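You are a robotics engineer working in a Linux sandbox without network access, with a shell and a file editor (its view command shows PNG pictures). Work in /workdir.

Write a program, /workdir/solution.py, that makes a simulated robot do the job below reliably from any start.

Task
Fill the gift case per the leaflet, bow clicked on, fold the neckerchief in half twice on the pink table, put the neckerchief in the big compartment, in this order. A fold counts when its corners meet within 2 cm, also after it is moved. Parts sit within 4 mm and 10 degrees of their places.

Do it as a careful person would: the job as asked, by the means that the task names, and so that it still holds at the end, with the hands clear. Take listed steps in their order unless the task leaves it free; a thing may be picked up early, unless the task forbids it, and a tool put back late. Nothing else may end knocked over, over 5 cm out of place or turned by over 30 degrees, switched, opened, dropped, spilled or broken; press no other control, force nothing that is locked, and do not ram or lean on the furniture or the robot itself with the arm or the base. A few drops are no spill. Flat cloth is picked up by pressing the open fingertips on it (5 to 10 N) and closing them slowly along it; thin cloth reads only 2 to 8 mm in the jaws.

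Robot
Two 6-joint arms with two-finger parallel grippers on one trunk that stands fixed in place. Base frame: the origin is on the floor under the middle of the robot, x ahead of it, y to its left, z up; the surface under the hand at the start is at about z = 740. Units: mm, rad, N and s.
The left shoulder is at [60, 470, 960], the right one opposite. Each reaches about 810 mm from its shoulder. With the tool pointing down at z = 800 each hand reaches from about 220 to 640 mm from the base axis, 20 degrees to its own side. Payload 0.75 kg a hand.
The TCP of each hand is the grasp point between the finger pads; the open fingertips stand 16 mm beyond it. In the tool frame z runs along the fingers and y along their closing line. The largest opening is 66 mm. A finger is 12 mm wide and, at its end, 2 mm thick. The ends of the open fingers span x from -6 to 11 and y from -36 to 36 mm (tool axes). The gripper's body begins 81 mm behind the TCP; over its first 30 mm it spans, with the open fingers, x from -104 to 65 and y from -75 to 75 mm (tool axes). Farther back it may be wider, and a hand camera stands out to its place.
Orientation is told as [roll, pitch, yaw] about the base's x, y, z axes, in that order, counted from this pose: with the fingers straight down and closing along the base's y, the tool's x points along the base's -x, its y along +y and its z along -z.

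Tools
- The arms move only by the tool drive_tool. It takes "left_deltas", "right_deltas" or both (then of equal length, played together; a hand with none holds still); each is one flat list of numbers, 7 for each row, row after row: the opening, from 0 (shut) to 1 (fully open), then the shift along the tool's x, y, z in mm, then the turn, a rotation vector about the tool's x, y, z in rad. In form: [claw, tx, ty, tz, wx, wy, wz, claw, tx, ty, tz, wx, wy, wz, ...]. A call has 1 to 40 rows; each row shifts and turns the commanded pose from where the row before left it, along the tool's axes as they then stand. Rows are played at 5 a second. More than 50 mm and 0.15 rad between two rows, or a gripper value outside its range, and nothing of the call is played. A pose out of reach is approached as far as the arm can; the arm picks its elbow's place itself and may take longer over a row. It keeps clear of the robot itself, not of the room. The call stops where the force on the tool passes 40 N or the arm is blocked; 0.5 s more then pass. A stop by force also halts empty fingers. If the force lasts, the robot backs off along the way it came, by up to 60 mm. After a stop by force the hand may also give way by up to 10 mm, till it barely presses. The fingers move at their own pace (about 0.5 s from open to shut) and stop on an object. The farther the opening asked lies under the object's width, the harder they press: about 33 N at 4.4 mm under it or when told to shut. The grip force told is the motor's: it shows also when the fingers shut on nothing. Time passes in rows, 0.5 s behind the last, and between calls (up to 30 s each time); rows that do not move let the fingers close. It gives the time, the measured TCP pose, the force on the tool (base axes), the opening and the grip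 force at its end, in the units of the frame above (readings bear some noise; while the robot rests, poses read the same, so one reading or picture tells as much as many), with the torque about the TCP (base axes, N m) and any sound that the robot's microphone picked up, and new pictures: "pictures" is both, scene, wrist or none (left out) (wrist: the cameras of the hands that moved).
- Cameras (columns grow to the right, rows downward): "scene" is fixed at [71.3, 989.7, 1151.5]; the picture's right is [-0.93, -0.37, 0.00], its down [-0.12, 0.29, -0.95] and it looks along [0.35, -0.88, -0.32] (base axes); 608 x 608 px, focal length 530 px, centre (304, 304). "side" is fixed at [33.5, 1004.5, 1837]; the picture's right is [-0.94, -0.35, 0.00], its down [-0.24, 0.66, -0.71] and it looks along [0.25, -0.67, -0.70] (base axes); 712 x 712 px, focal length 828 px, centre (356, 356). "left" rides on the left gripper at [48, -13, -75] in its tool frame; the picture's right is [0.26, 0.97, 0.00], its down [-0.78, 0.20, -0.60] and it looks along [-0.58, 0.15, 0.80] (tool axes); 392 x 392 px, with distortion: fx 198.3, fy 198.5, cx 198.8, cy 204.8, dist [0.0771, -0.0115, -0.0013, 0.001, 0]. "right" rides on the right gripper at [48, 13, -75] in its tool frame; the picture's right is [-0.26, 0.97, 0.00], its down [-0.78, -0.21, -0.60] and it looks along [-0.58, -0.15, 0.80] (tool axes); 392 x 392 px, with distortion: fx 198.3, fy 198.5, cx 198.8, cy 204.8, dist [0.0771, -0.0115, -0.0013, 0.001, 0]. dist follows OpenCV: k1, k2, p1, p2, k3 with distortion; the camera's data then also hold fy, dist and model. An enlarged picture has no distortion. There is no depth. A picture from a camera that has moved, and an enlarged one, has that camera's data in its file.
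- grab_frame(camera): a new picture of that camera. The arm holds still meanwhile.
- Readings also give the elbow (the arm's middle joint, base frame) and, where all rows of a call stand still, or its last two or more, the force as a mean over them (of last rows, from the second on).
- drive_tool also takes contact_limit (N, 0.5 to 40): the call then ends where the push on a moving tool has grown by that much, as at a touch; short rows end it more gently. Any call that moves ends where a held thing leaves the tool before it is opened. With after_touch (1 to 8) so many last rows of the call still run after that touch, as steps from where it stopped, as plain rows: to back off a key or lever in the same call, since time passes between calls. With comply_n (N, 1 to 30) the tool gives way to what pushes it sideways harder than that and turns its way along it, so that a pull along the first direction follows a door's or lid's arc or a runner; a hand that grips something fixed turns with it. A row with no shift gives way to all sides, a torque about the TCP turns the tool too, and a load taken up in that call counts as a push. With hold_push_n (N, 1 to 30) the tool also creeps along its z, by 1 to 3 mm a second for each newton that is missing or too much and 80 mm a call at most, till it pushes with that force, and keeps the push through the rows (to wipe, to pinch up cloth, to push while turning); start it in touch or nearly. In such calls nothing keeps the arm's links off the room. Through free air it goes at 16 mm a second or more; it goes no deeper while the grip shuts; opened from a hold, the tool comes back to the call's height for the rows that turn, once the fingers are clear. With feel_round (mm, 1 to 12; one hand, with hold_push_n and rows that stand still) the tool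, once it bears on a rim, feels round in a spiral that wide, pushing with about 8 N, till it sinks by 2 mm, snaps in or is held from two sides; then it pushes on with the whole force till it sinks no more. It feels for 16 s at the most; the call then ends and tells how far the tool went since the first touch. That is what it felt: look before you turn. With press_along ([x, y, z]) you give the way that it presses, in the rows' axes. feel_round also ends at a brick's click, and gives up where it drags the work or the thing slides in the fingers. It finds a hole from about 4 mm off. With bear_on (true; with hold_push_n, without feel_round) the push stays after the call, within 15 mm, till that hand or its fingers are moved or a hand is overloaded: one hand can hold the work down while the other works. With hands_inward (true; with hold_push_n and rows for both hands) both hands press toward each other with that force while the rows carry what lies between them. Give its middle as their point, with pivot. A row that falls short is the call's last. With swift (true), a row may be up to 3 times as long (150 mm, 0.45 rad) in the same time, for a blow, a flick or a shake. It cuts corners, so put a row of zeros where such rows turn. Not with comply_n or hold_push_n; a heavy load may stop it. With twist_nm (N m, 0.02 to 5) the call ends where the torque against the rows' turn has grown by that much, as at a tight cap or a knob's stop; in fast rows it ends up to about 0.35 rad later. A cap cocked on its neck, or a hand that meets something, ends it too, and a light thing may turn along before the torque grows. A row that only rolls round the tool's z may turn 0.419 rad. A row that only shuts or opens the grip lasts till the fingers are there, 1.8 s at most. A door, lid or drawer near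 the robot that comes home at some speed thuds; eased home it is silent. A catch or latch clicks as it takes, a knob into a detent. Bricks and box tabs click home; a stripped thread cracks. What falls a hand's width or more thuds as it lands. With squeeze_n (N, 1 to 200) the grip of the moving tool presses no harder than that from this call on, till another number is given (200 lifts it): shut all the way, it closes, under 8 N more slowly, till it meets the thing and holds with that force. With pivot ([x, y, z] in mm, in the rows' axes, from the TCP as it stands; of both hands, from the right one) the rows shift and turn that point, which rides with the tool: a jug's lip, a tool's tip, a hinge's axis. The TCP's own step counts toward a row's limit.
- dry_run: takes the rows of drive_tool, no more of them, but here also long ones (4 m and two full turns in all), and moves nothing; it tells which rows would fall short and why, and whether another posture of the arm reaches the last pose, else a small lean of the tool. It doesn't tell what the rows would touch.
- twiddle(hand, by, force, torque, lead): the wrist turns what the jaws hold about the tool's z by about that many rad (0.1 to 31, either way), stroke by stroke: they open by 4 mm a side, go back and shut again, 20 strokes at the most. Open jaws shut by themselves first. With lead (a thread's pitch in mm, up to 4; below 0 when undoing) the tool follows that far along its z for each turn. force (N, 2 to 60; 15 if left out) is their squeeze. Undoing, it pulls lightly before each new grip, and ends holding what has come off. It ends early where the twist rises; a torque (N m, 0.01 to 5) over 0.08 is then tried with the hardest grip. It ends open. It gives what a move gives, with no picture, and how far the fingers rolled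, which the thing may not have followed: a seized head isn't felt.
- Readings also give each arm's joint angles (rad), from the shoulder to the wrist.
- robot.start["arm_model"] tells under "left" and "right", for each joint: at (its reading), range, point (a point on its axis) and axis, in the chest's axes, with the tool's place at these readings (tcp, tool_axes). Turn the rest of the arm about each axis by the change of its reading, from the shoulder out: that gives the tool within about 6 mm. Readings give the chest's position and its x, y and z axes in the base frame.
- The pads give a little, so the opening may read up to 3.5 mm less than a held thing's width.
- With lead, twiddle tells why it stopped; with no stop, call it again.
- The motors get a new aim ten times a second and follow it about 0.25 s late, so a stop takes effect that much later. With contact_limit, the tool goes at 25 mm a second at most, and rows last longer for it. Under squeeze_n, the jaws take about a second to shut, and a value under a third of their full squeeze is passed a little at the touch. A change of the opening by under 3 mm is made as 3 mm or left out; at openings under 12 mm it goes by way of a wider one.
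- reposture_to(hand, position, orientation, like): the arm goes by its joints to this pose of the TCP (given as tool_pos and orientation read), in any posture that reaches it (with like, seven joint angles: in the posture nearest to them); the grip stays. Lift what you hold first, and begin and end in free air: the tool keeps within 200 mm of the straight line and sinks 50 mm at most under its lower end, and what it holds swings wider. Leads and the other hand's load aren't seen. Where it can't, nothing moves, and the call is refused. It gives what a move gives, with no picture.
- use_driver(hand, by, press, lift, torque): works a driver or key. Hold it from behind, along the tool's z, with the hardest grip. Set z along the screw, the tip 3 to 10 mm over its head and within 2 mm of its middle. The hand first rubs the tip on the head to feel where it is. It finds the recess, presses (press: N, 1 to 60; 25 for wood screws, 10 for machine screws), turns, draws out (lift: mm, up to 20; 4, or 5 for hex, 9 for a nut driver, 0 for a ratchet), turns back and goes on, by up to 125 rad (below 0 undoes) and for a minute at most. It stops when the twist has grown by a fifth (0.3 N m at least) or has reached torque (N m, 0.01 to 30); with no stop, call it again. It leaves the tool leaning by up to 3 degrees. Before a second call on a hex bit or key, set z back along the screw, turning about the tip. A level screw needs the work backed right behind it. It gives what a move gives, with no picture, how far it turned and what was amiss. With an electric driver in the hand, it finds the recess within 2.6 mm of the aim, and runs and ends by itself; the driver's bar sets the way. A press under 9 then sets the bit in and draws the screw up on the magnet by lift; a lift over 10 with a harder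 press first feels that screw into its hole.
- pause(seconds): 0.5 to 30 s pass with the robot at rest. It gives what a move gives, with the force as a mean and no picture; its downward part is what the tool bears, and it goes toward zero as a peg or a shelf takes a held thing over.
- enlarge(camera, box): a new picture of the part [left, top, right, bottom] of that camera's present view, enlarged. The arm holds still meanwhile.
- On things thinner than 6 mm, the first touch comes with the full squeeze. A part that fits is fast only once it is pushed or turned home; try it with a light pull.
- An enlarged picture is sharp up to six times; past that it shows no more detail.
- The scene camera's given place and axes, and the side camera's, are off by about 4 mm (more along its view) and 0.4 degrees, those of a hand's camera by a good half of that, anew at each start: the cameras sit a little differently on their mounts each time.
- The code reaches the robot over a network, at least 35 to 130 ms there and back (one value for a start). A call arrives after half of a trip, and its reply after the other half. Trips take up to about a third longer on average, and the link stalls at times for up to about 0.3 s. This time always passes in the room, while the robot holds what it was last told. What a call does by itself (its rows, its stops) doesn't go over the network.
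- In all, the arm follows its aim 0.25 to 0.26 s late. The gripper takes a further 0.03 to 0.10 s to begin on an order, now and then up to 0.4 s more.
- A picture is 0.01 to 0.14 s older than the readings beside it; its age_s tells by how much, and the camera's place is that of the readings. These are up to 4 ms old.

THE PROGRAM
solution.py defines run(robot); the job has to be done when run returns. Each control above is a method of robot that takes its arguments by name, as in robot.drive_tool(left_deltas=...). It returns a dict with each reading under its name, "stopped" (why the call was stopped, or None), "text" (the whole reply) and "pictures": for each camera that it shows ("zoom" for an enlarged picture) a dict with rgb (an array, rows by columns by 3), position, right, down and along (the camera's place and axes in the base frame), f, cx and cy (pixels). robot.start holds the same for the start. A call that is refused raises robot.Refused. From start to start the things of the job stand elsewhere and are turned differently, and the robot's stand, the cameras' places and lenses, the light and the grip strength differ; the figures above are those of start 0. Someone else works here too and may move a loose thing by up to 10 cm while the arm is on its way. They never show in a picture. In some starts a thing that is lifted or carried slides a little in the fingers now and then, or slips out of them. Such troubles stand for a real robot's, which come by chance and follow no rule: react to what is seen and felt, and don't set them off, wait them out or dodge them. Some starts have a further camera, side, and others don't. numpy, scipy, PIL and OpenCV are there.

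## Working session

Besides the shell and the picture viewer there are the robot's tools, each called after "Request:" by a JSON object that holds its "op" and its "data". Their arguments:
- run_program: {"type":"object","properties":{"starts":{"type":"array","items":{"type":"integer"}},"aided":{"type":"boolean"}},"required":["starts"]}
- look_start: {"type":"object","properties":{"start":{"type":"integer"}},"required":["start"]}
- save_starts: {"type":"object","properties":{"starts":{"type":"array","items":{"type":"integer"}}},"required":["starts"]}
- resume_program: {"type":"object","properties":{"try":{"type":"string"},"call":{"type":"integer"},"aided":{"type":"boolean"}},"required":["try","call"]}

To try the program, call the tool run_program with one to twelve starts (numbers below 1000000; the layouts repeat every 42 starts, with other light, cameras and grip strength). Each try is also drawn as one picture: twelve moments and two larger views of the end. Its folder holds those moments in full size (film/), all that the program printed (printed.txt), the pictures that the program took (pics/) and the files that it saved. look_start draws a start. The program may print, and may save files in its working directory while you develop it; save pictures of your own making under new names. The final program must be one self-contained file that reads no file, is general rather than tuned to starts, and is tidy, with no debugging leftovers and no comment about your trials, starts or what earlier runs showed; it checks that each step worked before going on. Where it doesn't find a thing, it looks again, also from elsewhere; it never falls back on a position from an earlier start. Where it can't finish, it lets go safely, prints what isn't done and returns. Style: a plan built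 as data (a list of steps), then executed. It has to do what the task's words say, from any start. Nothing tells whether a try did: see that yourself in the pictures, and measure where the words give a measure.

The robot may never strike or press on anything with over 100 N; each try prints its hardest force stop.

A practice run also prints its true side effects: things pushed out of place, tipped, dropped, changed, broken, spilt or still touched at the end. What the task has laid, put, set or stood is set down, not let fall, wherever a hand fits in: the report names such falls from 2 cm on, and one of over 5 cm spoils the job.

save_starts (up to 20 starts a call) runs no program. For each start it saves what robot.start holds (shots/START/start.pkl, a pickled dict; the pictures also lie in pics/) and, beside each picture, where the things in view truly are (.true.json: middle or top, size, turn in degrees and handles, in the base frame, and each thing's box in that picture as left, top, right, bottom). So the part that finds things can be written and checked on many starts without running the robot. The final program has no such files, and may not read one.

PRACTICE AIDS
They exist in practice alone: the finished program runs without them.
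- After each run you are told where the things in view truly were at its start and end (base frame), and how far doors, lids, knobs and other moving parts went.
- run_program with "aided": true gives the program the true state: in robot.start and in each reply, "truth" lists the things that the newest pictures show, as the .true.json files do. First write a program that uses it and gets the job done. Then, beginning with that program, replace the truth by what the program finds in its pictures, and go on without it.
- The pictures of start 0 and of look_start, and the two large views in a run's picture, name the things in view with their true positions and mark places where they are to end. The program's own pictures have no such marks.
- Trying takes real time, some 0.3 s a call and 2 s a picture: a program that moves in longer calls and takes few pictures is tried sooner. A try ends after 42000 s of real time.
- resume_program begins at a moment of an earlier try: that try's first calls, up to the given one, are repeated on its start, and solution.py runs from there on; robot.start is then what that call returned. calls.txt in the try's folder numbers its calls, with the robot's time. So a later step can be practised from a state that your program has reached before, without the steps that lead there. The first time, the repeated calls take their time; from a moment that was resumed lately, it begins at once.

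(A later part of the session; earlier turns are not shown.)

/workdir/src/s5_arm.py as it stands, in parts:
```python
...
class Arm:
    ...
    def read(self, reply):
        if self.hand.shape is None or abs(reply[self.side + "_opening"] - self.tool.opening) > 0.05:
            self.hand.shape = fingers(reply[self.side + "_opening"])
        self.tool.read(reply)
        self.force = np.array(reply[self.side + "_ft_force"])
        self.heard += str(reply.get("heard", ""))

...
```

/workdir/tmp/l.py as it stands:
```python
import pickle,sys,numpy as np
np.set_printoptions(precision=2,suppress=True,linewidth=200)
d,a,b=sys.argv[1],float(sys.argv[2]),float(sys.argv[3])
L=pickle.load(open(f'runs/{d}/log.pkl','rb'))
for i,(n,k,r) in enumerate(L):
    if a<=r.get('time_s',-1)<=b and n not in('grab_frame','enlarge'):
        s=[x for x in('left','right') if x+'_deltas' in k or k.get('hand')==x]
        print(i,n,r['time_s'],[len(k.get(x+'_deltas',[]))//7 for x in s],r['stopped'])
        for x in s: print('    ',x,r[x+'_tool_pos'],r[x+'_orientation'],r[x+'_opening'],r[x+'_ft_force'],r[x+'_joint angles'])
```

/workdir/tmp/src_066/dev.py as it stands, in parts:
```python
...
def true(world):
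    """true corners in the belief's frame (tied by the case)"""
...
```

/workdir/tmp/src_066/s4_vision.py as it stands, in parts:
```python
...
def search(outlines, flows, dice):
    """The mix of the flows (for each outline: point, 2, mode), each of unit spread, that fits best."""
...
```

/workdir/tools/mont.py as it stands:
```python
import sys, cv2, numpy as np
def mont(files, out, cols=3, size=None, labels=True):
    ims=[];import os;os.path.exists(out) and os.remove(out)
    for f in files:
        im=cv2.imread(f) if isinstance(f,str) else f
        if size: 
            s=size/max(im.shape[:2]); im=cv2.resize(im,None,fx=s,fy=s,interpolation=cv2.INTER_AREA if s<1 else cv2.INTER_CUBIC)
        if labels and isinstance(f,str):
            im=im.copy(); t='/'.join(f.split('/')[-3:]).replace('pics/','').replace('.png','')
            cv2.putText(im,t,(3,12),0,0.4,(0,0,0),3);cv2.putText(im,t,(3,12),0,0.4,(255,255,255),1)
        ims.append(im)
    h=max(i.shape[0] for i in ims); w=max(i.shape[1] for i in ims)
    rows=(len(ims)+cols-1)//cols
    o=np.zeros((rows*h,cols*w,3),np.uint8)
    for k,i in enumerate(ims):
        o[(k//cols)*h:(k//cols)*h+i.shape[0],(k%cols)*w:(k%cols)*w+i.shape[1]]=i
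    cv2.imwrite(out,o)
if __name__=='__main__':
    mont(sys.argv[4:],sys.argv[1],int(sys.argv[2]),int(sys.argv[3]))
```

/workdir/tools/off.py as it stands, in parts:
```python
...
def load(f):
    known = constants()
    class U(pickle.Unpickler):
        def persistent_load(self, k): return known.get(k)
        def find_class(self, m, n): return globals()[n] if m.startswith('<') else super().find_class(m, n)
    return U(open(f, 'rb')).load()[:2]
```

View /workdir/tmp/m.png

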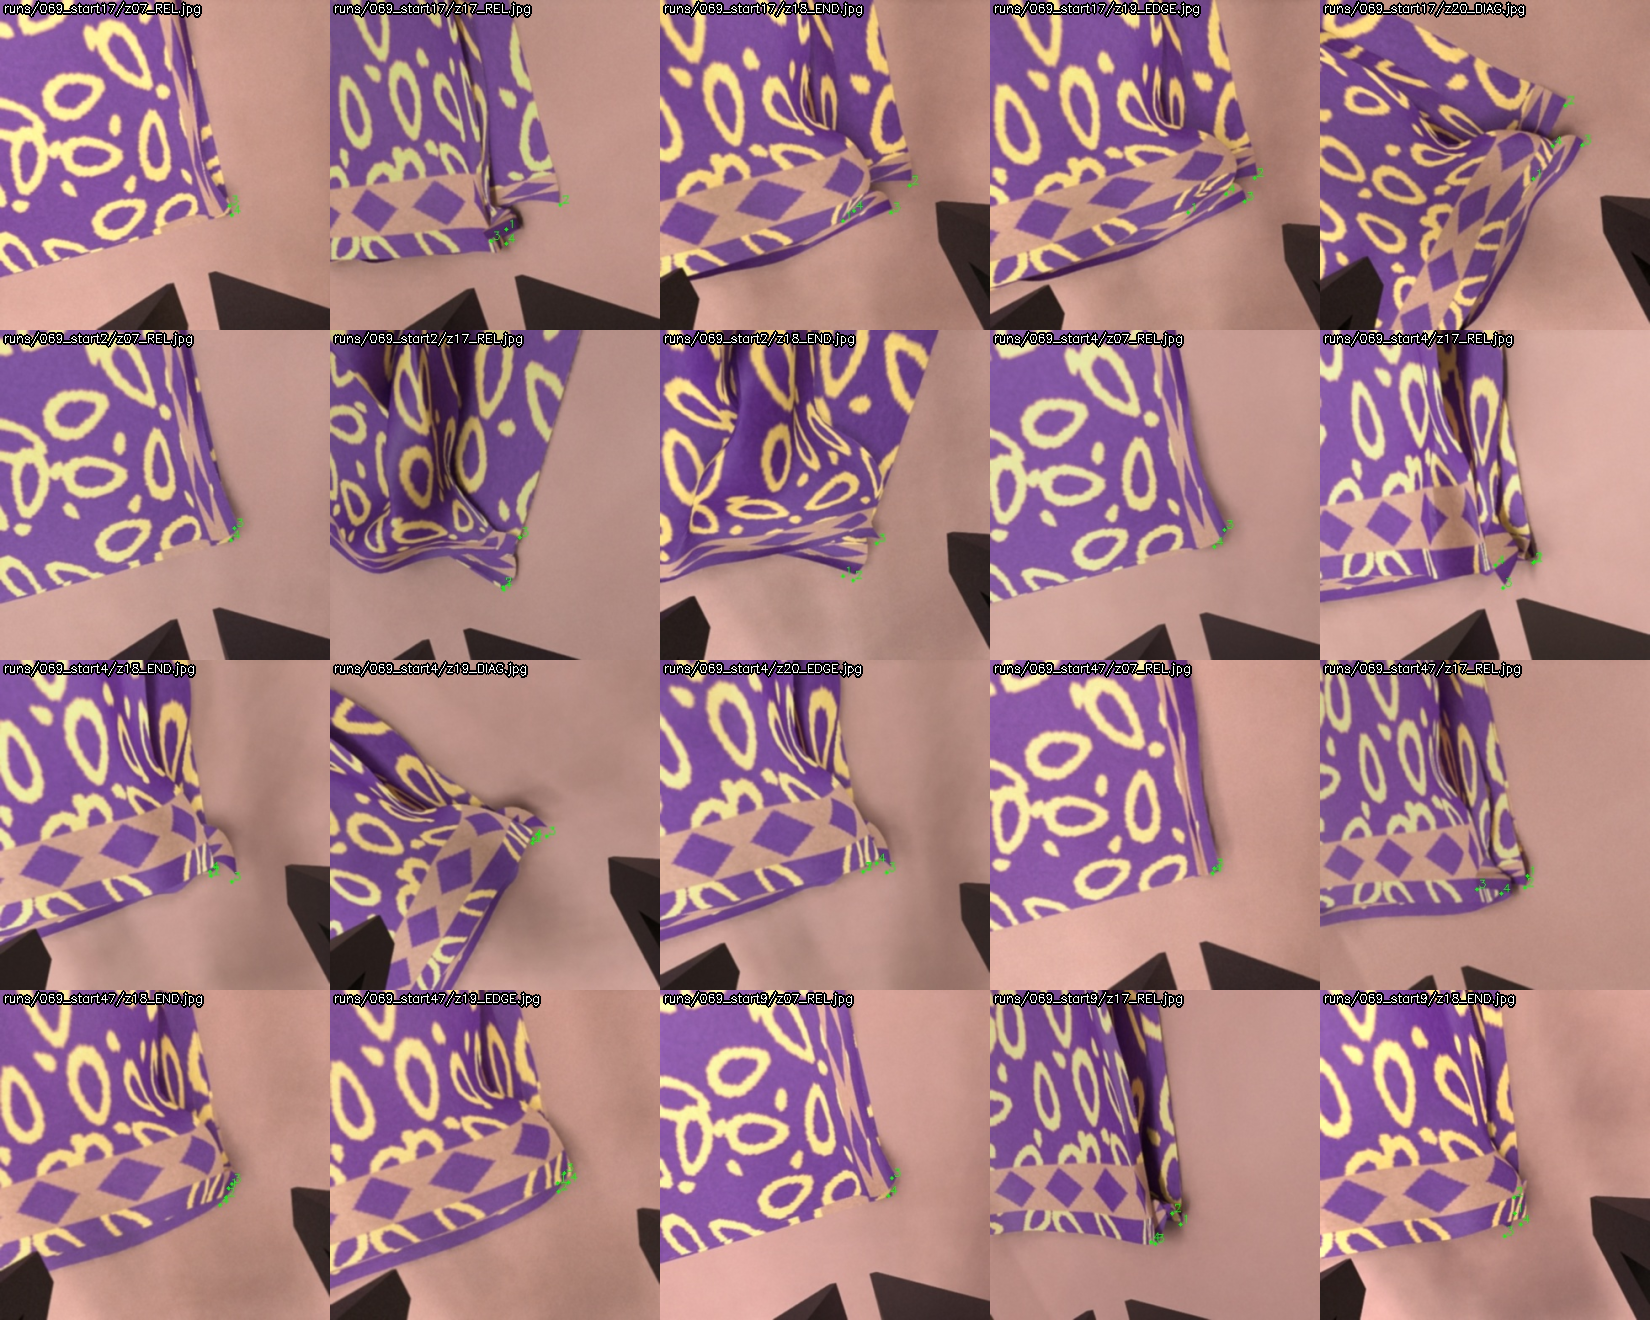

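```bash
cd /workdir && for s in 17 2 51; do echo == $s; grep -vE "settle|candidate|touch|ERR" runs/069_start$s/out.txt | cut -c1-150 | tail -n +5; done; python3 tools/mont.py tmp/m.png 3 620 runs/069_start2/s0[89].jpg runs/069_start2/s10.jpg runs/069_start17/s0[89].jpg runs/069_start17/s10.jpg; python3 tmp/l.py 069_start51 160 167
```

```text
== 17
72 STEP first fold
75 PLACE [ 253.5 -145. ]
82 STAGE [27.3  6.2] 3.59
96 STAGE [2.1 1.2] -0.45
101 CORNER right [[1,-1,0]]
108 CORNER left [[-1,-2,0]]
125 TEST ['r', 'l'] [1.8, 1.8]
125 HELD1 [[-1,-15,3]] [[-1,15,-1]] 30 24
132 SEEN left [[0,0,0]]
132 SEEN right [[-1,-5,0]]
139 SEEN left [[0,-2,0]]
139 SEEN right [[1,-5,0]]
144 CHECKPOINT over1 90
145 LAND1 gap 12 xy 10 [[-10,-1,6],[-9,3,7]] [1,-6] 11 0.48
152 REL1 gap 7 xy 5 [[3,-3,3],[0,5,5]] [1,-6] 13 0.48
164 OUTLINE [ 351.1 -279.5] 88.97 [329.6 147.4] [342. 156.]
164 CHECKPOINT fold1 103
164 STEP swing the neckerchief round
183 STEP second fold
186 PLACE [ 286. -145.]
193 OUTLINE [ 382.  -295.7] 15.75 [328.1 147.5] [344.2 159.6]
193 STAGE [-107.1 -103.3] 3.14
221 OUTLINE [ 447.6 -186.2] 10.28 [292.4 147.4] [324.2 160.6]
221 STAGE [5.6 4.1] -2.33
224 CORNER right [[1,-2,5],[-3,-3,0]]
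231 CORNER left []
249 TEST ['r', 'l'] [1.8, 1.8]
249 HELD2 [[-9,-19,3],[-2,-24,1]] [] 17 18
256 SEEN left []
256 SEEN right [[-7,-4,1],[-23,-1,0]]
263 SEEN left []
263 SEEN right [[-3,-3,1],[-20,-3,0]]
268 CHECKPOINT over2 162
269 LAND2 gap 43 xy 41 [[26,7,2],[-14,-1,17],[-8,-6,12]] [-20,-4] 20 0.24
275 REL2 gap 30 xy 30 [[27,8,1],[2,0,13],[0,-5,2]] [-20,-3] 20 0.24
296 END4 gap 28 xy 28 [[27,8,1],[18,4,12],[5,4,3]] [-18,-2] 19 0.24
309 EDGE4 gap 29 xy 29 [[28,7,1],[22,2,10],[16,5,5]] [-13,1] 20 0.23
324 DIAG4 gap 28 xy 28 [[28,5,1],[21,-7,7],[15,2,5]] [-4,-4] 20 0.24
334 OUTLINE [ 387.2 -167.6] 3.46 [152.2 155.7] [160.2 163.6]
334 CHECKPOINT fold2 203
real 899.5667736530304 cpu 19.437416662
== 2
73 STEP first fold
76 PLACE [ 286.  -149.9]
83 STAGE [-16.5  -8.7] -2.81
96 STAGE [-0.8 -2.8] 0.20
101 CORNER right [[-1,0,0]]
108 CORNER left [[-1,-2,0]]
125 TEST ['r', 'l'] [1.8, 1.6]
125 HELD1 [[-2,-9,11]] [[-1,13,2]] 30 18
132 SEEN left [[0,-1,0]]
132 SEEN right [[-1,-3,0]]
140 SEEN left [[-1,-1,0]]
140 SEEN right [[-1,-4,0]]
145 CHECKPOINT over1 90
146 LAND1 gap 20 xy 14 [[-10,-4,6],[-11,9,14]] [1,-5] 14 0.48
152 REL1 gap 8 xy 6 [[-3,-3,7],[2,6,5]] [1,-4] 8 0.48
165 OUTLINE [ 406.5 -266. ] 103.43 [332.  145.4] [153.8 342.4]
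165 CHECKPOINT fold1 103
165 STEP swing the neckerchief round
189 STEP second fold
192 PLACE [ 286.  -149.9]
200 OUTLINE [ 440.8 -277. ] 1.67 [328.2 146.7] [342.2 155.4]
200 STAGE [-23.9 -54.7] -10.93
221 OUTLINE [ 466.4 -190.7] 12.01 [330.6 146.2] [342.5 155.1]
221 STAGE [ 2.6 -4.4] -0.60
224 CORNER right [[0,-3,6],[-4,-1,0]]
231 CORNER left []
245 STOP ['stopped in row 5 (right hand): the held thing left the tool; the commanded pose is now the measured one']
250 TEST ['r', 'l'] [1.8, 1.6]
250 HELD2 [[-15,-8,4],[-19,-21,-18]] [] 24 21
259 SEEN left []
259 SEEN right [[-14,-5,3],[-17,-6,0]]
266 SEEN left []
266 SEEN right [[-10,-4,3],[-13,-7,0]]
272 CHECKPOINT over2 164
274 LAND2 gap 245 xy 245 [[3,3,3],[2,12,18],[-109,219,9]] [-22,-16] 50 0.29
285 REL2 gap 246 xy 245 [[3,3,3],[14,22,2],[-111,219,10]] [-22,-16] 37 0.29
306 END4 gap 245 xy 245 [[4,0,5],[16,12,4],[-113,215,11]] [-20,-13] 36 0.29
second fold: out of reach
306 TROUBLE out of reach
318 OUTLINE [ 407.1 -175.7] -45.70 [198.  163.3] [175.1 215.3]
second fold: the neckerchief does not lie folded in half
318 TROUBLE the neckerchief does not lie folded in half
318 FAILED second fold
real 700.751636505127 cpu 19.377403228
== 51
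74 STEP first fold
78 PLACE [ 271. -145.]
85 STAGE [75.8 44.1] -19.93
103 STAGE [-0.2  4.7] -0.67
108 CORNER right [[1,-1,0]]
116 CORNER left [[-2,-2,0]]
136 STOP ['stopped in row 4 (left hand): the held thing left the tool; the commanded pose is now the measured one']
136 CARRY STOP [1.8, 0.7]
137 TEST ['r', 'l'] [1.8, 0.7]
137 HELD1 [[-1,-10,7]] [[-7,16,-35]] 30 30
146 SEEN left [[43,-11,0]]
146 SEEN right [[4,-56,14]]
154 SEEN left [[-1,1,0]]
154 SEEN right [[0,0,0]]
166 STOP ['left hand out of reach, approached as fa: row 22 (row 22: joint 2 at its end (1 is at the shoulder); short by 20.0 mm and 0.035 ra']
first fold: the arm was stopped
166 TROUBLE the arm was stopped
174 PLACE [ 271. -145.]
185 STOP ['left hand out of reach, approached as fa: row 27 (row 27: joint 4 at its end (1 is at the shoulder); short by 22.0 mm and 0.105 ra']
first fold: the arm was stopped
185 TROUBLE the arm was stopped
185 FAILED first fold
real 301.6135342121124 cpu 16.416314141
96 drive_tool 160.7 [23, 23] None
     left [392.3, -101.0, 808.5] [0.041, -0.314, -1.52] 0.7 [-2.5, 5.1, 0.6] [1.009, 1.232, 0.0, 0.356, 0.124, 1.262, -0.527]
     right [510.5, -527.8, 807.0] [-0.04, 0.012, -1.49] 1.8 [-4.4, -0.1, 0.3] [-0.129, 0.586, 0.0, 1.588, 0.005, 1.007, 1.358]
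97 drive_tool 166.2 [36, 36] None
     left [453.2, -188.5, 827.8] [0.882, -1.0, -2.144] 0.7 [-0.8, 2.6, 3.2] [0.986, 1.227, 0.0, 0.716, 1.646, 0.18, -2.176]
     right [520.8, -527.4, 786.2] [-0.036, 0.011, -1.492] 1.8 [-2.8, 0.8, 0.8] [-0.126, 0.651, 0.0, 1.55, 0.003, 0.979, 1.365]
```

View /workdir/tmp/m.png

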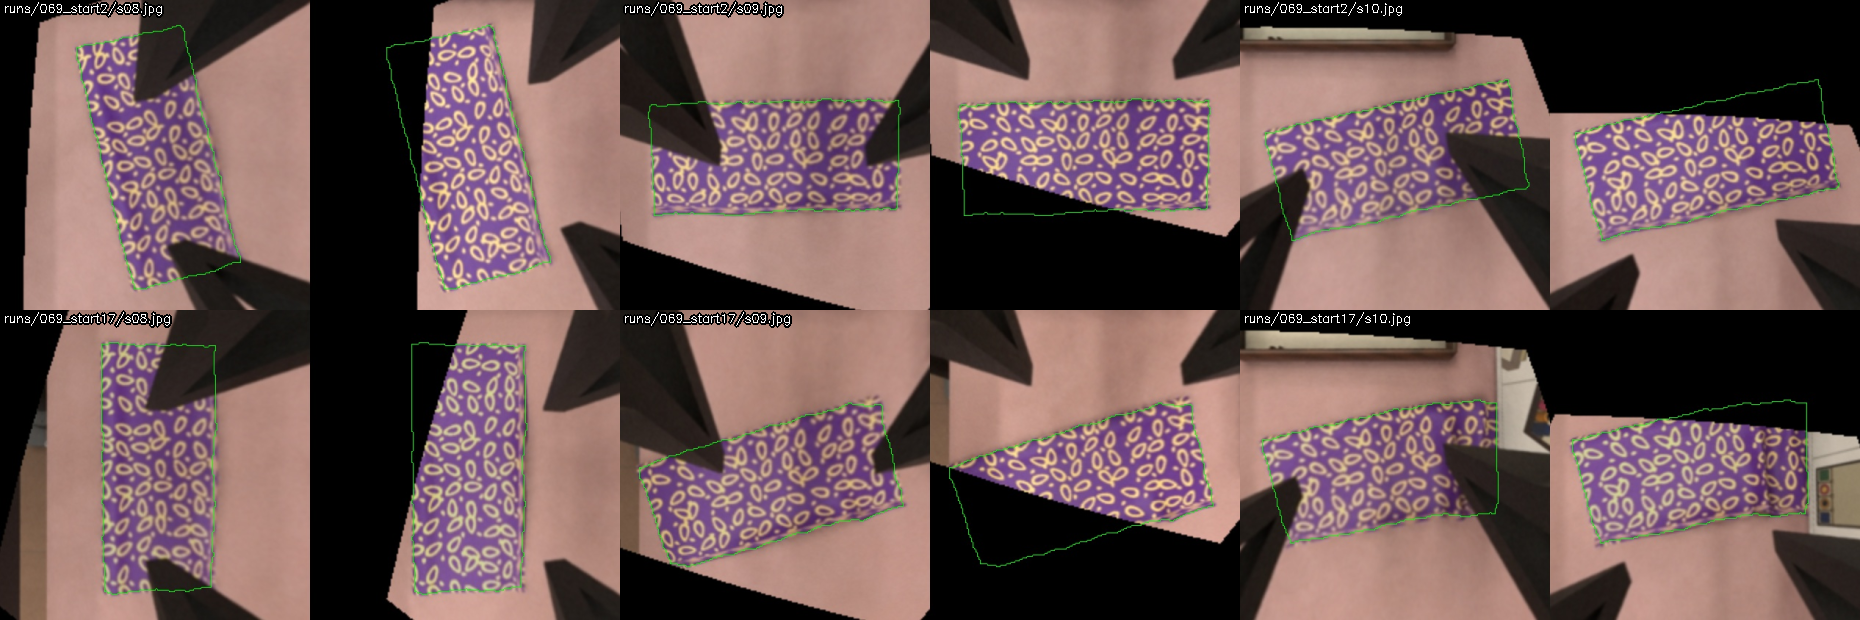

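```bash
cd /workdir && for d in runs/05[2-9]_* runs/06*; do grep -HE -A6 "left the tool" $d/out.txt 2>/dev/null | grep -E "left the|CARRY|TEST|HELD" | sed -E 's/runs.//; s/.out.txt.//; s/: the held.*//' | cut -c1-130; done; python3 - <<'E'
import glob,re,json
T={}
for s in range(32):
    for f in glob.glob(f'shots/{s}/pics/*.true.json'):
        j=json.load(open(f))
        for t in (j if isinstance(j,list) else j.get('things',[])):
            if 'leaflet' in t['name']: T[s]=(t['centre'][:2],t['yaw']+90)
R={}
for d in sorted(glob.glob('runs/0[4-6]*')):
    try: o=open(d+'/out.txt').read()
    except: continue
    m=re.search(r'leaflet @\[ *([-0-9.]+) +([-0-9.]+).*?\] ([-0-9]+)',o)
    if m or 'MISSING leaflet' in o: R.setdefault(int(d.split('start')[1])%42,[]).append(tuple(int(float(x)) for x in m.groups()) if m else None)
for s in range(32): print(s,T.get(s),R.get(s,[])[-5:])
E
```

```text
059_start1276 STOP ['stopped in row 9 (right hand)
059_start15281 STOP ['stopped in row 8 (left hand)
059_start19147 STOP ['stopped in row 9 (left hand)
059_start20281 STOP ['stopped in row 8 (left hand)
059_start20545 STOP ['stopped in row 9 (left hand)
059_start22281 STOP ['stopped in row 8 (right hand)
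059_start7150 STOP ['stopped in row 9 (left hand)
062_start22128 STOP ['stopped in row 5 (left hand)
062_start22128 CARRY STOP [1.7, 0.0]
062_start22130 TEST ['r', 'l'] [1.7, 0.0]
062_start22130 HELD1 [[-1,-11,9]] [[-14,13,-34]] 30 23
062_start7127 STOP ['stopped in row 4 (left hand)
062_start7127 CARRY STOP [1.8, 0.0]
062_start7128 TEST ['r', 'l'] [1.8, 0.0]
062_start7128 HELD1 [[-1,-14,8]] [[-16,12,-22]] 30 22
063_start23252 STOP ['stopped in row 6 (right hand)
063_start23256 TEST ['r', 'l'] [2.0, 1.8]
063_start23256 HELD2 [[-14,-14,8],[-4,-19,-1]] [] 19 24
069_start2245 STOP ['stopped in row 5 (right hand)
069_start2250 TEST ['r', 'l'] [1.8, 1.6]
069_start2250 HELD2 [[-15,-8,4],[-19,-21,-18]] [] 24 21
069_start51136 STOP ['stopped in row 4 (left hand)
069_start51136 CARRY STOP [1.8, 0.7]
069_start51137 TEST ['r', 'l'] [1.8, 0.7]
069_start51137 HELD1 [[-1,-10,7]] [[-7,16,-35]] 30 30
0 None [(679, -20, 0)]
1 None [(707, -13, 1), (707, -13, 1), (708, -13, 1), (708, -13, 1), (707, -14, 1)]
2 None [(688, 113, -1)]
3 None [(691, -92, 11), (691, -92, 11), (691, -92, 11), (691, -92, 11), (691, -92, 11)]
4 None [(702, 45, -1), (702, 45, -1)]
5 None [(622, -71, -3), (622, -70, -3), (622, -70, -3), (622, -71, -3), (622, -71, -3)]
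6 None []
7 None [(680, -61, 9), (680, -61, 9), (680, -61, 9), (680, -60, 9), (681, -60, 10)]
8 None []
9 ([721.0, -24.0], -8.0) [(630, -11, -9), (630, -11, -9), (630, -10, -9), (630, -11, -9), (630, -10, -9)]
10 None []
11 ([750.0, 93.0], 17.0) [(663, 64, 18), (663, 64, 18), (663, 64, 18), (662, 66, 18)]
12 None []
13 None [(692, 196, -13)]
14 None []
15 None [(721, -74, 3), (721, -73, 3), (721, -73, 3), (721, -73, 3), (721, -74, 3)]
16 None []
17 ([695.0, -72.0], 1.0) [(712, -422, 37), (711, -423, 36), (712, -423, 37)]
18 ([720.0, 29.0], -2.0) [(629, 32, -2), (629, 32, -2)]
19 None [(694, 20, 8), (695, 20, 8), (695, 20, 8), (695, 20, 8), (695, 20, 8)]
20 ([766.0, 148.0], 11.0) [(675, 131, 11), (675, 131, 11), (675, 131, 11), (675, 131, 11), (675, 131, 11)]
21 None [(700, 55, 11), (700, 55, 11)]
22 None [(715, -44, 11), (715, -44, 11), (715, -44, 11), (715, -44, 11), (715, -44, 11)]
23 None [(694, 24, 7), (694, 25, 7)]
24 ([772.0, -15.0], 1.0) []
25 ([717.0, 114.0], -4.0) [(625, 120, -3)]
26 None [(705, -1, -4)]
27 None []
28 None []
29 None []
30 None []
31 ([755.0, 51.0], -4.0) [(664, 58, -4)]
```

```bash
cd /workdir && grep -H "candidate leaflet\|MISSING leaflet" runs/06[5-9]_start17/out.txt runs/06[89]_start{5,9,18,2,4}/out.txt 2>/dev/null | cut -c1-120; ls runs/069_start17/pics | grep png | head -20 | tr '\n' ' '; python3 tools/mont.py tmp/m.png 5 380 $(ls runs/069_start17/pics/*.png | head -18 | tail -15); sed -n '/^class TableMap/,$p' src/s4_vision.py
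```

```text
runs/066_start17/out.txt:48 candidate leaflet [ 813.5 -613.   740. ] 0.09 0.40
runs/066_start17/out.txt:48 candidate leaflet [ 713.1 -423.3  740. ] 0.09 0.47
runs/066_start17/out.txt:48 candidate leaflet [ 785.8 -575.1  740. ] 0.09 0.41
runs/066_start17/out.txt:48 candidate leaflet [ 767.2 -542.7  740. ] 0.09 0.44
runs/068_start17/out.txt:50 candidate leaflet [ 809.5 -615.1  740. ] 0.10 0.38
runs/068_start17/out.txt:50 candidate leaflet [ 785.9 -580.3  740. ] 0.09 0.39
runs/068_start17/out.txt:50 candidate leaflet [ 711.9 -423.9  740. ] 0.09 0.46
runs/068_start17/out.txt:50 candidate leaflet [ 828.  -647.8  740. ] 0.09 0.43
runs/069_start17/out.txt:50 candidate leaflet [ 818.3 -616.3  740. ] 0.10 0.37
runs/069_start17/out.txt:50 candidate leaflet [ 712.3 -423.6  740. ] 0.09 0.44
runs/069_start17/out.txt:50 candidate leaflet [ 789.6 -579.5  740. ] 0.09 0.38
runs/069_start17/out.txt:50 candidate leaflet [ 770.6 -546.2  740. ] 0.09 0.44
runs/068_start5/out.txt:49 candidate leaflet [620.4 -78.7 740. ] 0.08 0.78
runs/068_start5/out.txt:49 candidate leaflet [620.5 -75.2 740. ] 0.07 0.80
runs/068_start5/out.txt:49 candidate leaflet [620.1 -82.2 740. ] 0.07 0.73
runs/068_start5/out.txt:49 candidate leaflet [620.7 -73.1 740. ] 0.07 0.79
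runs/068_start9/out.txt:49 candidate leaflet [631.7 -10.4 740. ] 0.07 0.81
runs/068_start9/out.txt:49 candidate leaflet [762.2 -58.  740. ] 0.07 0.23
runs/068_start9/out.txt:49 candidate leaflet [746.4 -26.1 740. ] 0.06 0.19
runs/068_start9/out.txt:49 candidate leaflet [633.4  -7.8 740. ] 0.06 0.80
runs/069_start9/out.txt:49 candidate leaflet [631.7 -10.9 740. ] 0.07 0.82
runs/069_start9/out.txt:49 candidate leaflet [761.8 -58.1 740. ] 0.07 0.21
runs/069_start9/out.txt:49 candidate leaflet [760.7 -17.2 740. ] 0.06 0.21
runs/069_start9/out.txt:49 candidate leaflet [633.3  -7.8 740. ] 0.06 0.80
runs/068_start18/out.txt:46 candidate leaflet [629.9  33.3 740. ] 0.07 0.83
runs/068_start18/out.txt:46 candidate leaflet [630.5  36.8 740. ] 0.07 0.79
runs/068_start18/out.txt:46 candidate leaflet [728.8  41.7 740. ] 0.06 0.20
runs/068_start18/out.txt:46 candidate leaflet [723.9  53.4 740. ] 0.06 0.26
runs/069_start2/out.txt:49 candidate leaflet [ 804.7 -233.1  740. ] 0.07 0.23
runs/069_start2/out.txt:49 candidate leaflet [ 779.1 -202.6  740. ] 0.07 0.19
runs/069_start2/out.txt:49 candidate leaflet [ 752.3 -165.9  740. ] 0.06 0.17
runs/069_start2/out.txt:49 candidate leaflet [689.7 109.5 740. ] 0.06 0.76
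runs/069_start4/out.txt:47 candidate leaflet [706.8  41.5 740. ] 0.08 0.85
runs/069_start4/out.txt:47 candidate leaflet [706.7  44.2 740. ] 0.07 0.85
runs/069_start4/out.txt:47 candidate leaflet [707.3  38.7 740. ] 0.07 0.85
runs/069_start4/out.txt:47 candidate leaflet [707.4  36.  740. ] 0.07 0.84
000_left.png 000_right.png 000_scene.png 000_side.png 006_right.png 009_right.png 011_right.png 014_right.png 016_right.png 019_right.png 023_left.png 025_left.png 028_left.png 030_left.png 033_left.png 035_left.png 036_scene.png 037_side.png 047_zoom.png 048_zoom.png class TableMap:
    """Colours seen over the table, layer by layer, as several views agree on them."""
    CELL = 4.0
    XS, YS = np.arange(150, 950, CELL), np.arange(-850, 850, CELL)

    def __init__(self, views, known=()):
        self.views, self.layers = views, {}
        self.depths = [np.minimum(cast(view, view.arms + [(STAND, np.eye(4)), *known], view.grid(100))[0], 1e4)
                       for view in views]
        patches = cv2.findContours(cv2.erode(np.uint8(self.layer("table", 1) > 0.3), np.ones((7, 7))),
                                   cv2.RETR_EXTERNAL, cv2.CHAIN_APPROX_SIMPLE)[0]
        patches = [patch for patch in patches if cv2.contourArea(patch) > 300]
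        self.top = np.full((len(self.XS), len(self.YS)), not patches, np.uint8)
        if patches:
            cv2.fillConvexPoly(self.top, cv2.convexHull(np.vstack(patches)), 1)
        self.top &= np.any([norm(self.grid(0) - shoulder, axis=2) < 850 for shoulder in SHOULDERS.values()], 0)

    def grid(self, height):
        return np.stack(np.meshgrid(self.XS, self.YS, [TABLE_Z + height], indexing="ij"), -1)[:, :, 0]

    def layer(self, colour, height):
        if height not in self.layers:
            seen, total, grid = dict.fromkeys(COLOURS, 0), 0.6, self.grid(height)
            for view, depth in zip(self.views, self.depths):
                at, distance = np.float32(view.project(grid)), norm(grid - view.pose[:3, 3], axis=2)
                free = cv2.erode(depth.reshape(100, 100).astype(np.float32), np.ones((3, 3)))
                sharpness = np.float32(np.minimum(1, 2.5 * view.focal[0] / distance) ** 2)
                weight = view.shows(at) * (sample(free, at / view.size * 100 - 0.5) > distance) * sharpness
                seen, total = {name: seen[name] + view.chance(at, name) * weight for name in seen}, total + weight
            seen["rack"] += seen["ply"]  # it is partly hidden by the dividers that stand in it
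            self.layers[height] = {name: seen[name] / total for name in seen}
        return self.layers[height][colour]

    def find(self, shape, colours, stances, count=4):
        """The likeliest poses of a shape as (score, pose); stances are its poses over the origin."""
        found = []
        half = int(shape.radius / self.CELL) + 5
        steps = np.arange(-half, half + 1) * self.CELL
        for stance, yaws in stances:
            top = apply(stance, shape.points)[:, 2].max()
            slices = []
            for height in [h for h in (1, 14, 30, 54, 120, 200) if h < top]:
                grid = np.stack(np.meshgrid(steps, steps, [height], indexing="ij"), -1).reshape(-1, 3)
                distances = shape.distances(apply(inv(stance), grid))
                for colour in colours:
                    distance = distances[:, shape.colours == colour].min(1).reshape(len(steps), -1)
                    inside, around = distance < 1, (distance > 6) & (distance < 20)
                    if inside.any():
                        kernel = inside / inside.sum() - 0.7 * around / around.sum()
                        slices.append((self.layer(colour, height), kernel.astype(np.float32)))
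            for yaw in yaws:
                spin = cv2.getRotationMatrix2D((half, half), np.degrees(yaw), 1)
                scores = sum(cv2.filter2D(layer, -1, cv2.warpAffine(kernel, spin, kernel.shape),
                                          borderType=cv2.BORDER_CONSTANT) for layer, kernel in slices)
                scores *= self.top / len(slices)
                for _ in range(count):
                    i, j = np.unravel_index(scores.argmax(), scores.shape)
                    found.append((scores[i, j], frame((self.XS[i], self.YS[j], TABLE_Z), (0, 0, yaw)) @ stance))
                    scores[max(i - 6, 0):i + 7, max(j - 6, 0):j + 7] = -1
        best = []
        for score, pose in sorted(found, key=lambda entry: -entry[0]):
            if all(norm(pose[:3, 3] - other[:3, 3]) > 25 or pose[2, :3] @ other[2, :3] < 0.9 for _, other in best):
                best.append((score, pose))
        return best[:count]
```

View /workdir/tmp/m.png

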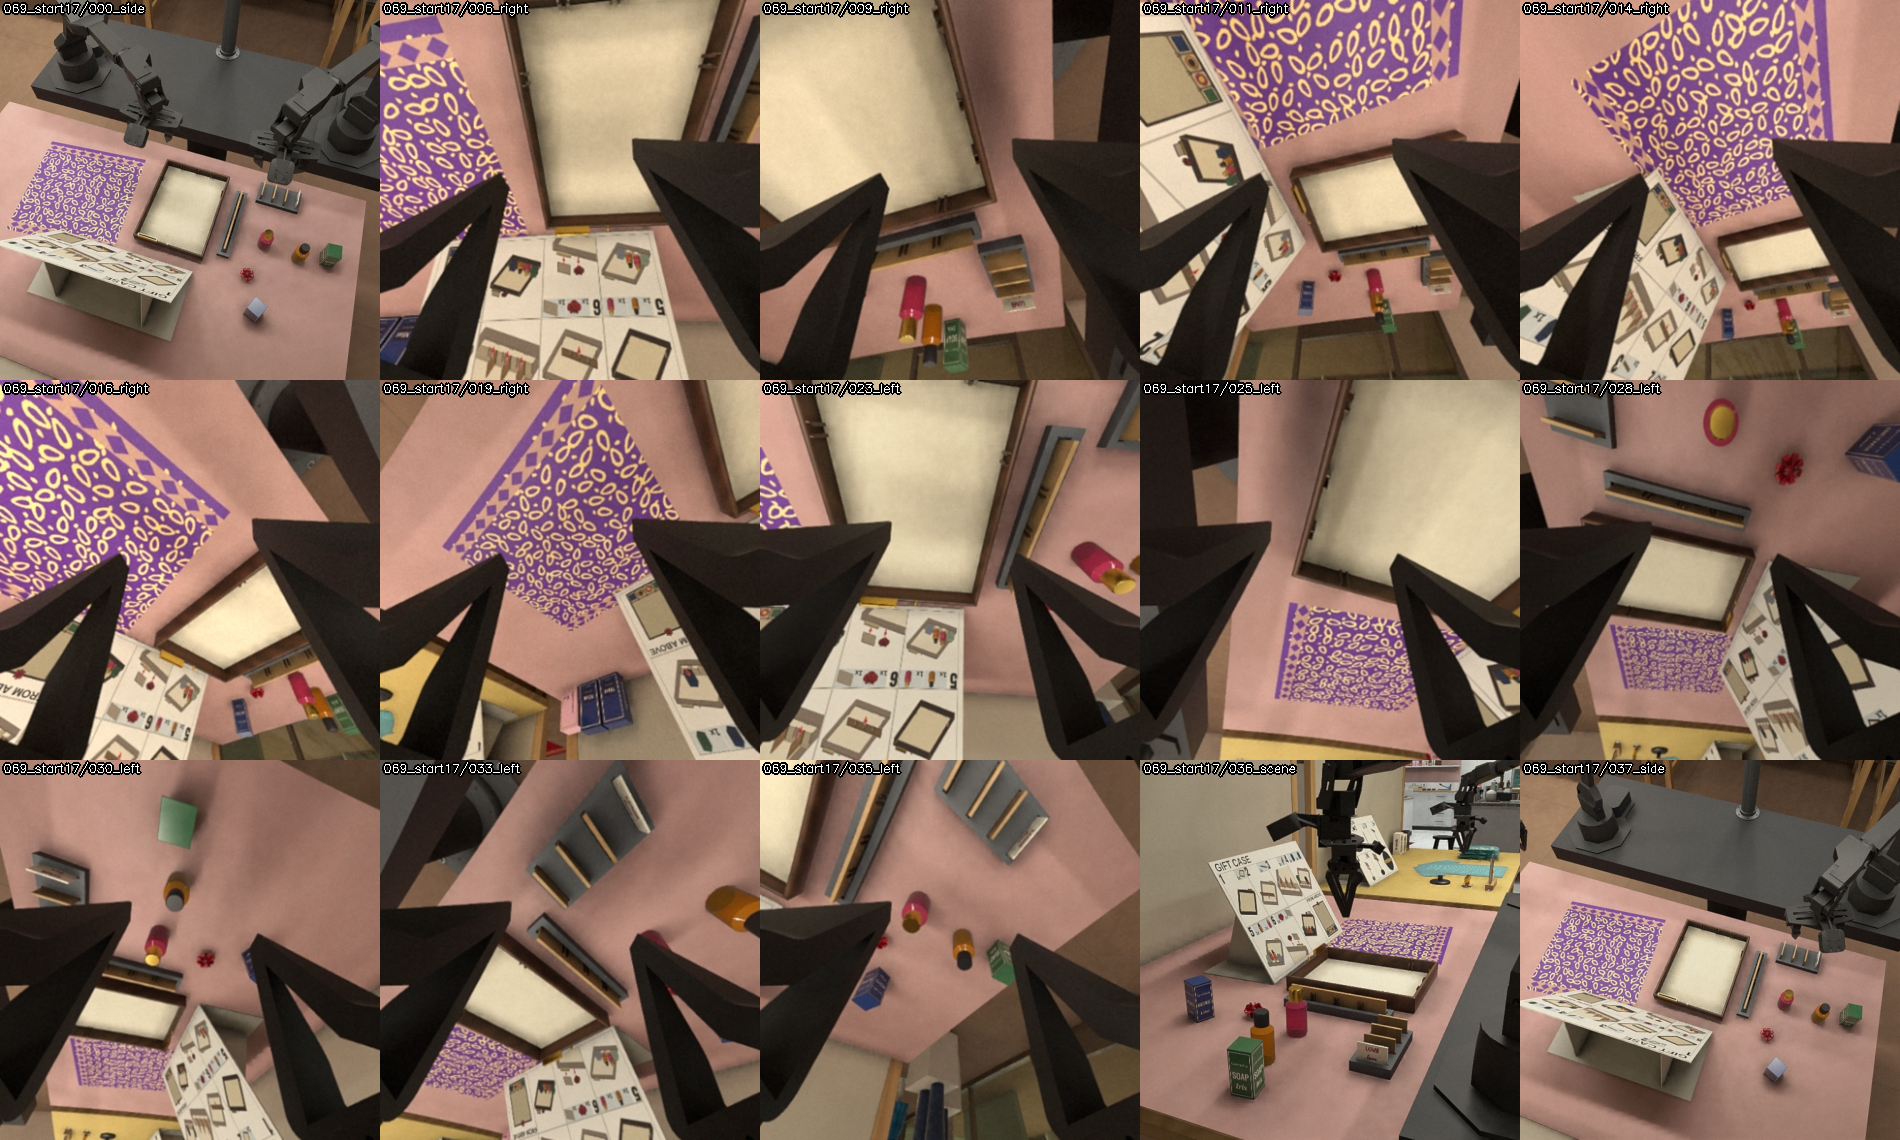

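```bash
cd /workdir && ls tools; cat tools/rep*.py 2>/dev/null | head -60; du -sh runs; df -h . | tail -1
```

```text
at.py
b.sh
bund.py
cl.sh
col.py
core0.py
csim.py
ed.py
fing.py
fric.py
geo.py
lib.py
mont.py
o.sh
off.py
rect.py
reg.py
tab.py
tcase.py
tsurv.py
w.sh
4.1G	runs
/dev/vda        252G  5.8G   76G   8% /
```

```bash
cd /workdir && cat tools/tsurv.py tools/lib.py | head -70; head -30 tools/csim.py; sed -n 1,75p src/s4_vision.py
```

```text
# survey offline: python3 tools/tsurv.py [-n] rundirs   (-n: without side camera)
exec(open('tools/lib.py').read())
DEV['draw']='-d' in sys.argv;_note=note
def note(*a):
    if a[0]!='candidate' or '-v' in sys.argv: _note(*a)
def goto(w,d,i):
    for n,k,r in loadlog(d)[goto.i:i]:
        for s,a in w.arms.items():
            if s+'_deltas' in k or k.get('hand')==s: a.read(r)
    goto.i=i
def offline_survey(d):
    r=R();r.start=reply(d,0)
    if '-n' in sys.argv: r.start['pictures'].pop('side',0)
    w=World(r);find_case(w);goto.i=0;V=[];F=[];DEV['truth']=truth(int(d.split('start')[1]))
    for i,(n,k,x) in enumerate(loadlog(d)):
        if F and n!='grab_frame': break
        if n=='grab_frame' and k['camera'] in w.cameras:
            goto(w,d,i);c=k['camera'];v=w.develop(c,reply(d,i)['pictures'][c])
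            if c in w.arms: w.track(w.case,[v],np.zeros(6));w.fit([v],w.arms[c].hand);V.append(v.keep())
            else: F.append(v)
    t=time.time();take_stock(w,F+V);print('%.0fs'%(time.time()-t),(w.belief.mean[:12]*([1e3]*6+[1]*3+[1e3]*3)).round());return w
if __name__=='__main__':
  for d in sys.argv[1:]:
    if d[0]!='-': offline_survey(d)
import glob,sys,json
sys.path.insert(0,'tools')
from mont import mont
for _f in sorted(glob.glob('src/s*.py'))+['src/dev.py']: exec(compile(open(_f).read(),_f,'exec'))
DEV['dir']='tmp/v'
def truth(s):
    o=[]
    for f in glob.glob(f'shots/{s%42}/pics/*.true.json'):
        for t in json.load(open(f))['things']:
            if not any(u['name']==t['name'] and u.get('centre')==t.get('centre') for u in o): o.append(t)
    return o
class R: pass
SH={'long divider':(LONG_DIVIDER,'ply',0),'short divider':(SHORT_DIVIDER,'ply',90),'greeting card':(CARD,'card',0),'soap box':(Shape([(centred(38,38,78),'green')]),'green',0),'incense box':(Shape([(centred(38,38,78),'blue')]),'blue',0),'rose water bottle':(bottle('rose','gold'),'rose',0),'amber oil bottle':(bottle('amber','black'),'amber',0),'red bow':(BOW,'red',0)}
def trueworld(s):
    r=R();r.start=pickle.load(open(f'shots/{s}/start.pkl','rb'));w=World(r);tr=truth(s);c=[t for t in tr if t['name']=='gift case'][0]['centre']
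    def put(n,sh,T): k=w.add(n,sh);k.put(None,T,[1e-3]*6);w.things.append(k);return k
    case=put('case',CASE,frame((*c[:2],740)));put('lr',LONG_RACK,frame((c[0],c[1]+157,740)));put('sr',SHORT_RACK,frame((c[0]-130,c[1]+270,740)))
    for t in tr:
        if t['name'] in SH: put(t['name'],SH[t['name']][0],frame(t['centre'],(0,0,np.radians(t['yaw']+SH[t['name']][2]))))
        if 'leaflet' in t['name']: put('leaflet',LEAFLET,frame((*t['centre'][:2],740),(0,0,np.radians(t['yaw']+90)))@frame((-96.5,0,0)))
    for n in w.fixed_cameras+['left','right']: w.fit(w.first_views[n],case)
    return w
def loadsurvey(d):
    s=int(d.split('start')[1]);k=pickle.load(open(d+'/survey.pkl','rb'));r=R();r.start=pickle.load(open(f'shots/{s%42}/start.pkl','rb'));w=World(r)
    n=min(len(w.belief.mean),42);w.belief.mean[:n]=k['mean'][:n]
    for a,(q,o) in k['arms'].items(): w.arms[a].tool.joints=q
    w.case=w.add('gift case',CASE);w.case.put(None,k['case'],[0]*6);w.things.append(w.case);V=[]
    for rgb,f,c,dist,T,name in k['views']:
        V.append(View(dict(rgb=rgb.astype(np.float32),f=f[0],fy=f[1],cx=c[0]+.5,cy=c[1]+.5,dist=dist),Frozen(Node(w.belief,None,T,[0]*6,name=name))))
        V[-1].arms=list(zip([x for x,_ in w.arm_shapes()],k['vs'][len(V)-1])) if 'vs' in k else [(fingers(66),T@inv(w.cameras[name].local()))] if name in w.arms else w.arm_shapes()
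        V[-1].rgb=rgb.astype(np.float32);V[-1].tints=tint(V[-1].rgb)
    DEV['truth']=truth(s);return w,V
from PIL import Image
_L={}
def loadlog(d):
    if d not in _L: _L[d]=pickle.load(open(d+'/log.pkl','rb'))
    return _L[d]
def reply(d,i):
    nums=sorted({int(os.path.basename(f).split('_')[0]) for f in glob.glob(d+'/pics/*.png')});j=nums[min(len(nums)-1,sum(1 for e in loadlog(d)[:i] if e[2].get('pictures')))]
    r=dict(loadlog(d)[i][2]);r['pictures']={c:dict(p,rgb=np.array(Image.open(f'{d}/pics/{j:03d}_{c}.png').convert('RGB'))) for c,p in r.get('pictures',{}).items()};return r
class Replay:
    Refused=ValueError
    def __init__(s,d): s.d=d;s.i=0;s.start=reply(d,0)
    def __getattr__(s,n):
        def call(**k):
            s.i+=1;assert loadlog(s.d)[s.i][0]==n,(s.i,n);return reply(s.d,s.i)
import numpy as np, mujoco, cv2, time
class Sim:
    def __init__(s,n=13,mu=0.4,mc=0.4,young=0,th=0.001,damp=0.0,mass=0.015,dt=0.002,sr=0.004,extra='',c=(0,0),yaw=0):
        s.n=n;sp=0.34/(n-1);s.dt=dt
        el=f'<elasticity young="{young}" poisson="0" thickness="{th}" elastic2d="bend" damping="{damp}"/>' if young else ''
        xml=f'''<mujoco><option timestep="{dt}" solver="CG" iterations="60" tolerance="1e-7" integrator="implicitfast" jacobian="sparse"/><size memory="100M"/>
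<worldbody><geom type="plane" size="1 1 .1" friction="{mu}" priority="1" solref="0.004 1"/>{extra}
<flexcomp name="c" type="grid" dim="2" count="{n} {n} 1" spacing="{sp} {sp} {sp}" radius="0.001" mass="{mass}" pos="{c[0]/1e3} {c[1]/1e3} 0.001" euler="0 0 {yaw}">
<edge equality="true" solref="{sr} 1" solimp="0.95 0.99 0.001"/><contact selfcollide="auto" friction="{mc}" condim="3" solref="0.004 1" internal="false"/>{el}</flexcomp></worldbody>
<equality>'''+''.join(f'<connect body1="c_0" anchor="0 0 0" active="false" solref="0.004 1" solimp="0.99 0.999 0.001"/>' for i in range(24))+'</equality></mujoco>'
        s.m=mujoco.MjModel.from_xml_string(xml);s.m.dof_damping[:]=mass/n/n*8;s.d=mujoco.MjData(s.m);mujoco.mj_forward(s.m,s.d)
        s.eq=list(np.where(s.m.eq_type==mujoco.mjtEq.mjEQ_CONNECT)[0]);s.held={};s.at={};s.ims=[]
    def X(s): return s.d.flexvert_xpos.reshape(s.n,s.n,3)*1e3
    def corners(s): X=s.X();return np.array([X[0,-1],X[0,0],X[-1,0],X[-1,-1]])
    def grab(s,h,nodes,gather=0):
        X=s.X();p=np.mean([X[i,j] for i,j in nodes],0);s.at[h]=p;s.held[h]=[]
        for i,j in nodes:
            e=s.eq.pop();s.m.eq_obj1id[e]=s.m.flex_vertbodyid[(i%s.n)*s.n+j%s.n];s.m.eq_data[e,:3]=0;s.m.eq_data[e,3:6]=X[i,j]/1e3;s.d.eq_active[e]=1;s.held[h].append([e,X[i,j]-p])
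        if gather:
            for k in range(20):
                for a in s.held[h]: a[1]=a[1]*(1-gather)**0.05
                s.move({},0.03)
        return p
    def drop(s,h):
        for e,o in s.held.pop(h): s.d.eq_active[e]=0;s.eq.append(e)
        s.at.pop(h)
    def move(s,tg,T=None,v=200):
        p0=dict(s.at);T=T or max(np.linalg.norm(tg[h]-p0[h]) for h in tg)/v;N=max(1,int(T/s.dt))
        for k in range(N):
            for h in tg: s.at[h]=p0[h]+(np.array(tg[h])-p0[h])*(k+1)/N


# ---------------------------------------------------------------------------------------------
# Pictures
# ---------------------------------------------------------------------------------------------

def sample(image, pixels):
    return cv2.remap(image, pixels.astype(np.float32), None, cv2.INTER_LINEAR, borderMode=cv2.BORDER_REPLICATE)


def tint(rgb):
    logs = np.log((rgb + 20) / np.float32(TABLE_RGB.mean() + 20))
    return np.stack([logs[..., 0] - logs[..., 1], logs[..., 2] - logs[..., 1], logs.mean(-1)], -1)


def likeness(tints, colour):
    mean, spread = np.array(COLOURS[colour], np.float32)
    red, blue, light = ((tints[..., k] - mean[k]) / spread[k] for k in range(3))
    if colour in ("table", "cream"):  # these often lie in shadow
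        light = np.maximum(light, 0.55 * light)
    return np.square(np.square(6 / (6 + red * red + blue * blue + light * light)))


class View:
    """A picture, balanced on the table's colour, with the camera that took it."""
    STRANGE = 0.0002  # the likeness of any pixel to colours that are not listed

    def __init__(self, picture, camera, balance=1.0, arms=()):
        self.camera, self.pose, self.arms = camera, camera.pose(), list(arms)
        self.rgb = cv2.GaussianBlur((np.asarray(picture["rgb"]) * balance).astype(np.float32), (0, 0), 0.7)
        self.size = np.array(self.rgb.shape[1::-1])
        self.focal = np.array([picture["f"], picture.get("fy", picture["f"])])
        self.centre = np.array([picture["cx"], picture["cy"]]) - 0.5
        self.distortion = np.array(picture.get("dist", np.zeros(5)), float)
        self.tints, self.masks = tint(self.rgb), {}

    def keep(self):
        """Unties a hand camera's view from the arm, so that it stays of use when that moves on."""
        self.camera = copy.copy(self.camera)
        tool = self.camera.parent = copy.copy(self.camera.parent)
        tool.wobble = tool.belief.clone(tool.wobble)
        return self

    def project(self, points):
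        local = apply(inv(self.pose), points)
        x, y = np.moveaxis(local[..., :2] / np.maximum(local[..., 2:], 1e-3), -1, 0)
        k1, k2, p1, p2, _ = self.distortion
        r2 = np.minimum(x * x + y * y, 3)
        gain = 1 + k1 * r2 + k2 * r2 * r2 + np.clip(2 * (p1 * y + p2 * x), -0.1, 0.1)
        return np.stack([x * gain + p2 * r2, y * gain + p1 * r2], -1) * self.focal + self.centre

    def rays(self, pixels):
        flat = (np.asarray(pixels, float) - self.centre) / self.focal
        if self.distortion.any():
            flat = cv2.undistortPoints(flat[:, None], np.eye(3), self.distortion)[:, 0]
        return unit(np.c_[flat, np.ones(len(flat))]) @ self.pose[:3, :3].T

    def shows(self, pixels, margin=0):
        return ((pixels > margin) & (pixels < self.size - 1 - margin)).all(-1)

    def grid(self, count):
        steps = (np.arange(count) + 0.5) / count
        return np.stack(np.meshgrid(steps, steps), -1).reshape(-1, 2) * self.size

    def likeness_to_any(self):
        return sum(likeness(self.tints, colour) for colour in COLOURS)

    def chance(self, pixels, colour, against=""):
        """The chance that these pixels have the colour rather than the other one, or any other."""
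        if (colour, against) not in self.masks:
            own = likeness(self.tints, colour)
            if against:
                total = own + likeness(self.tints, against)
            else:
```

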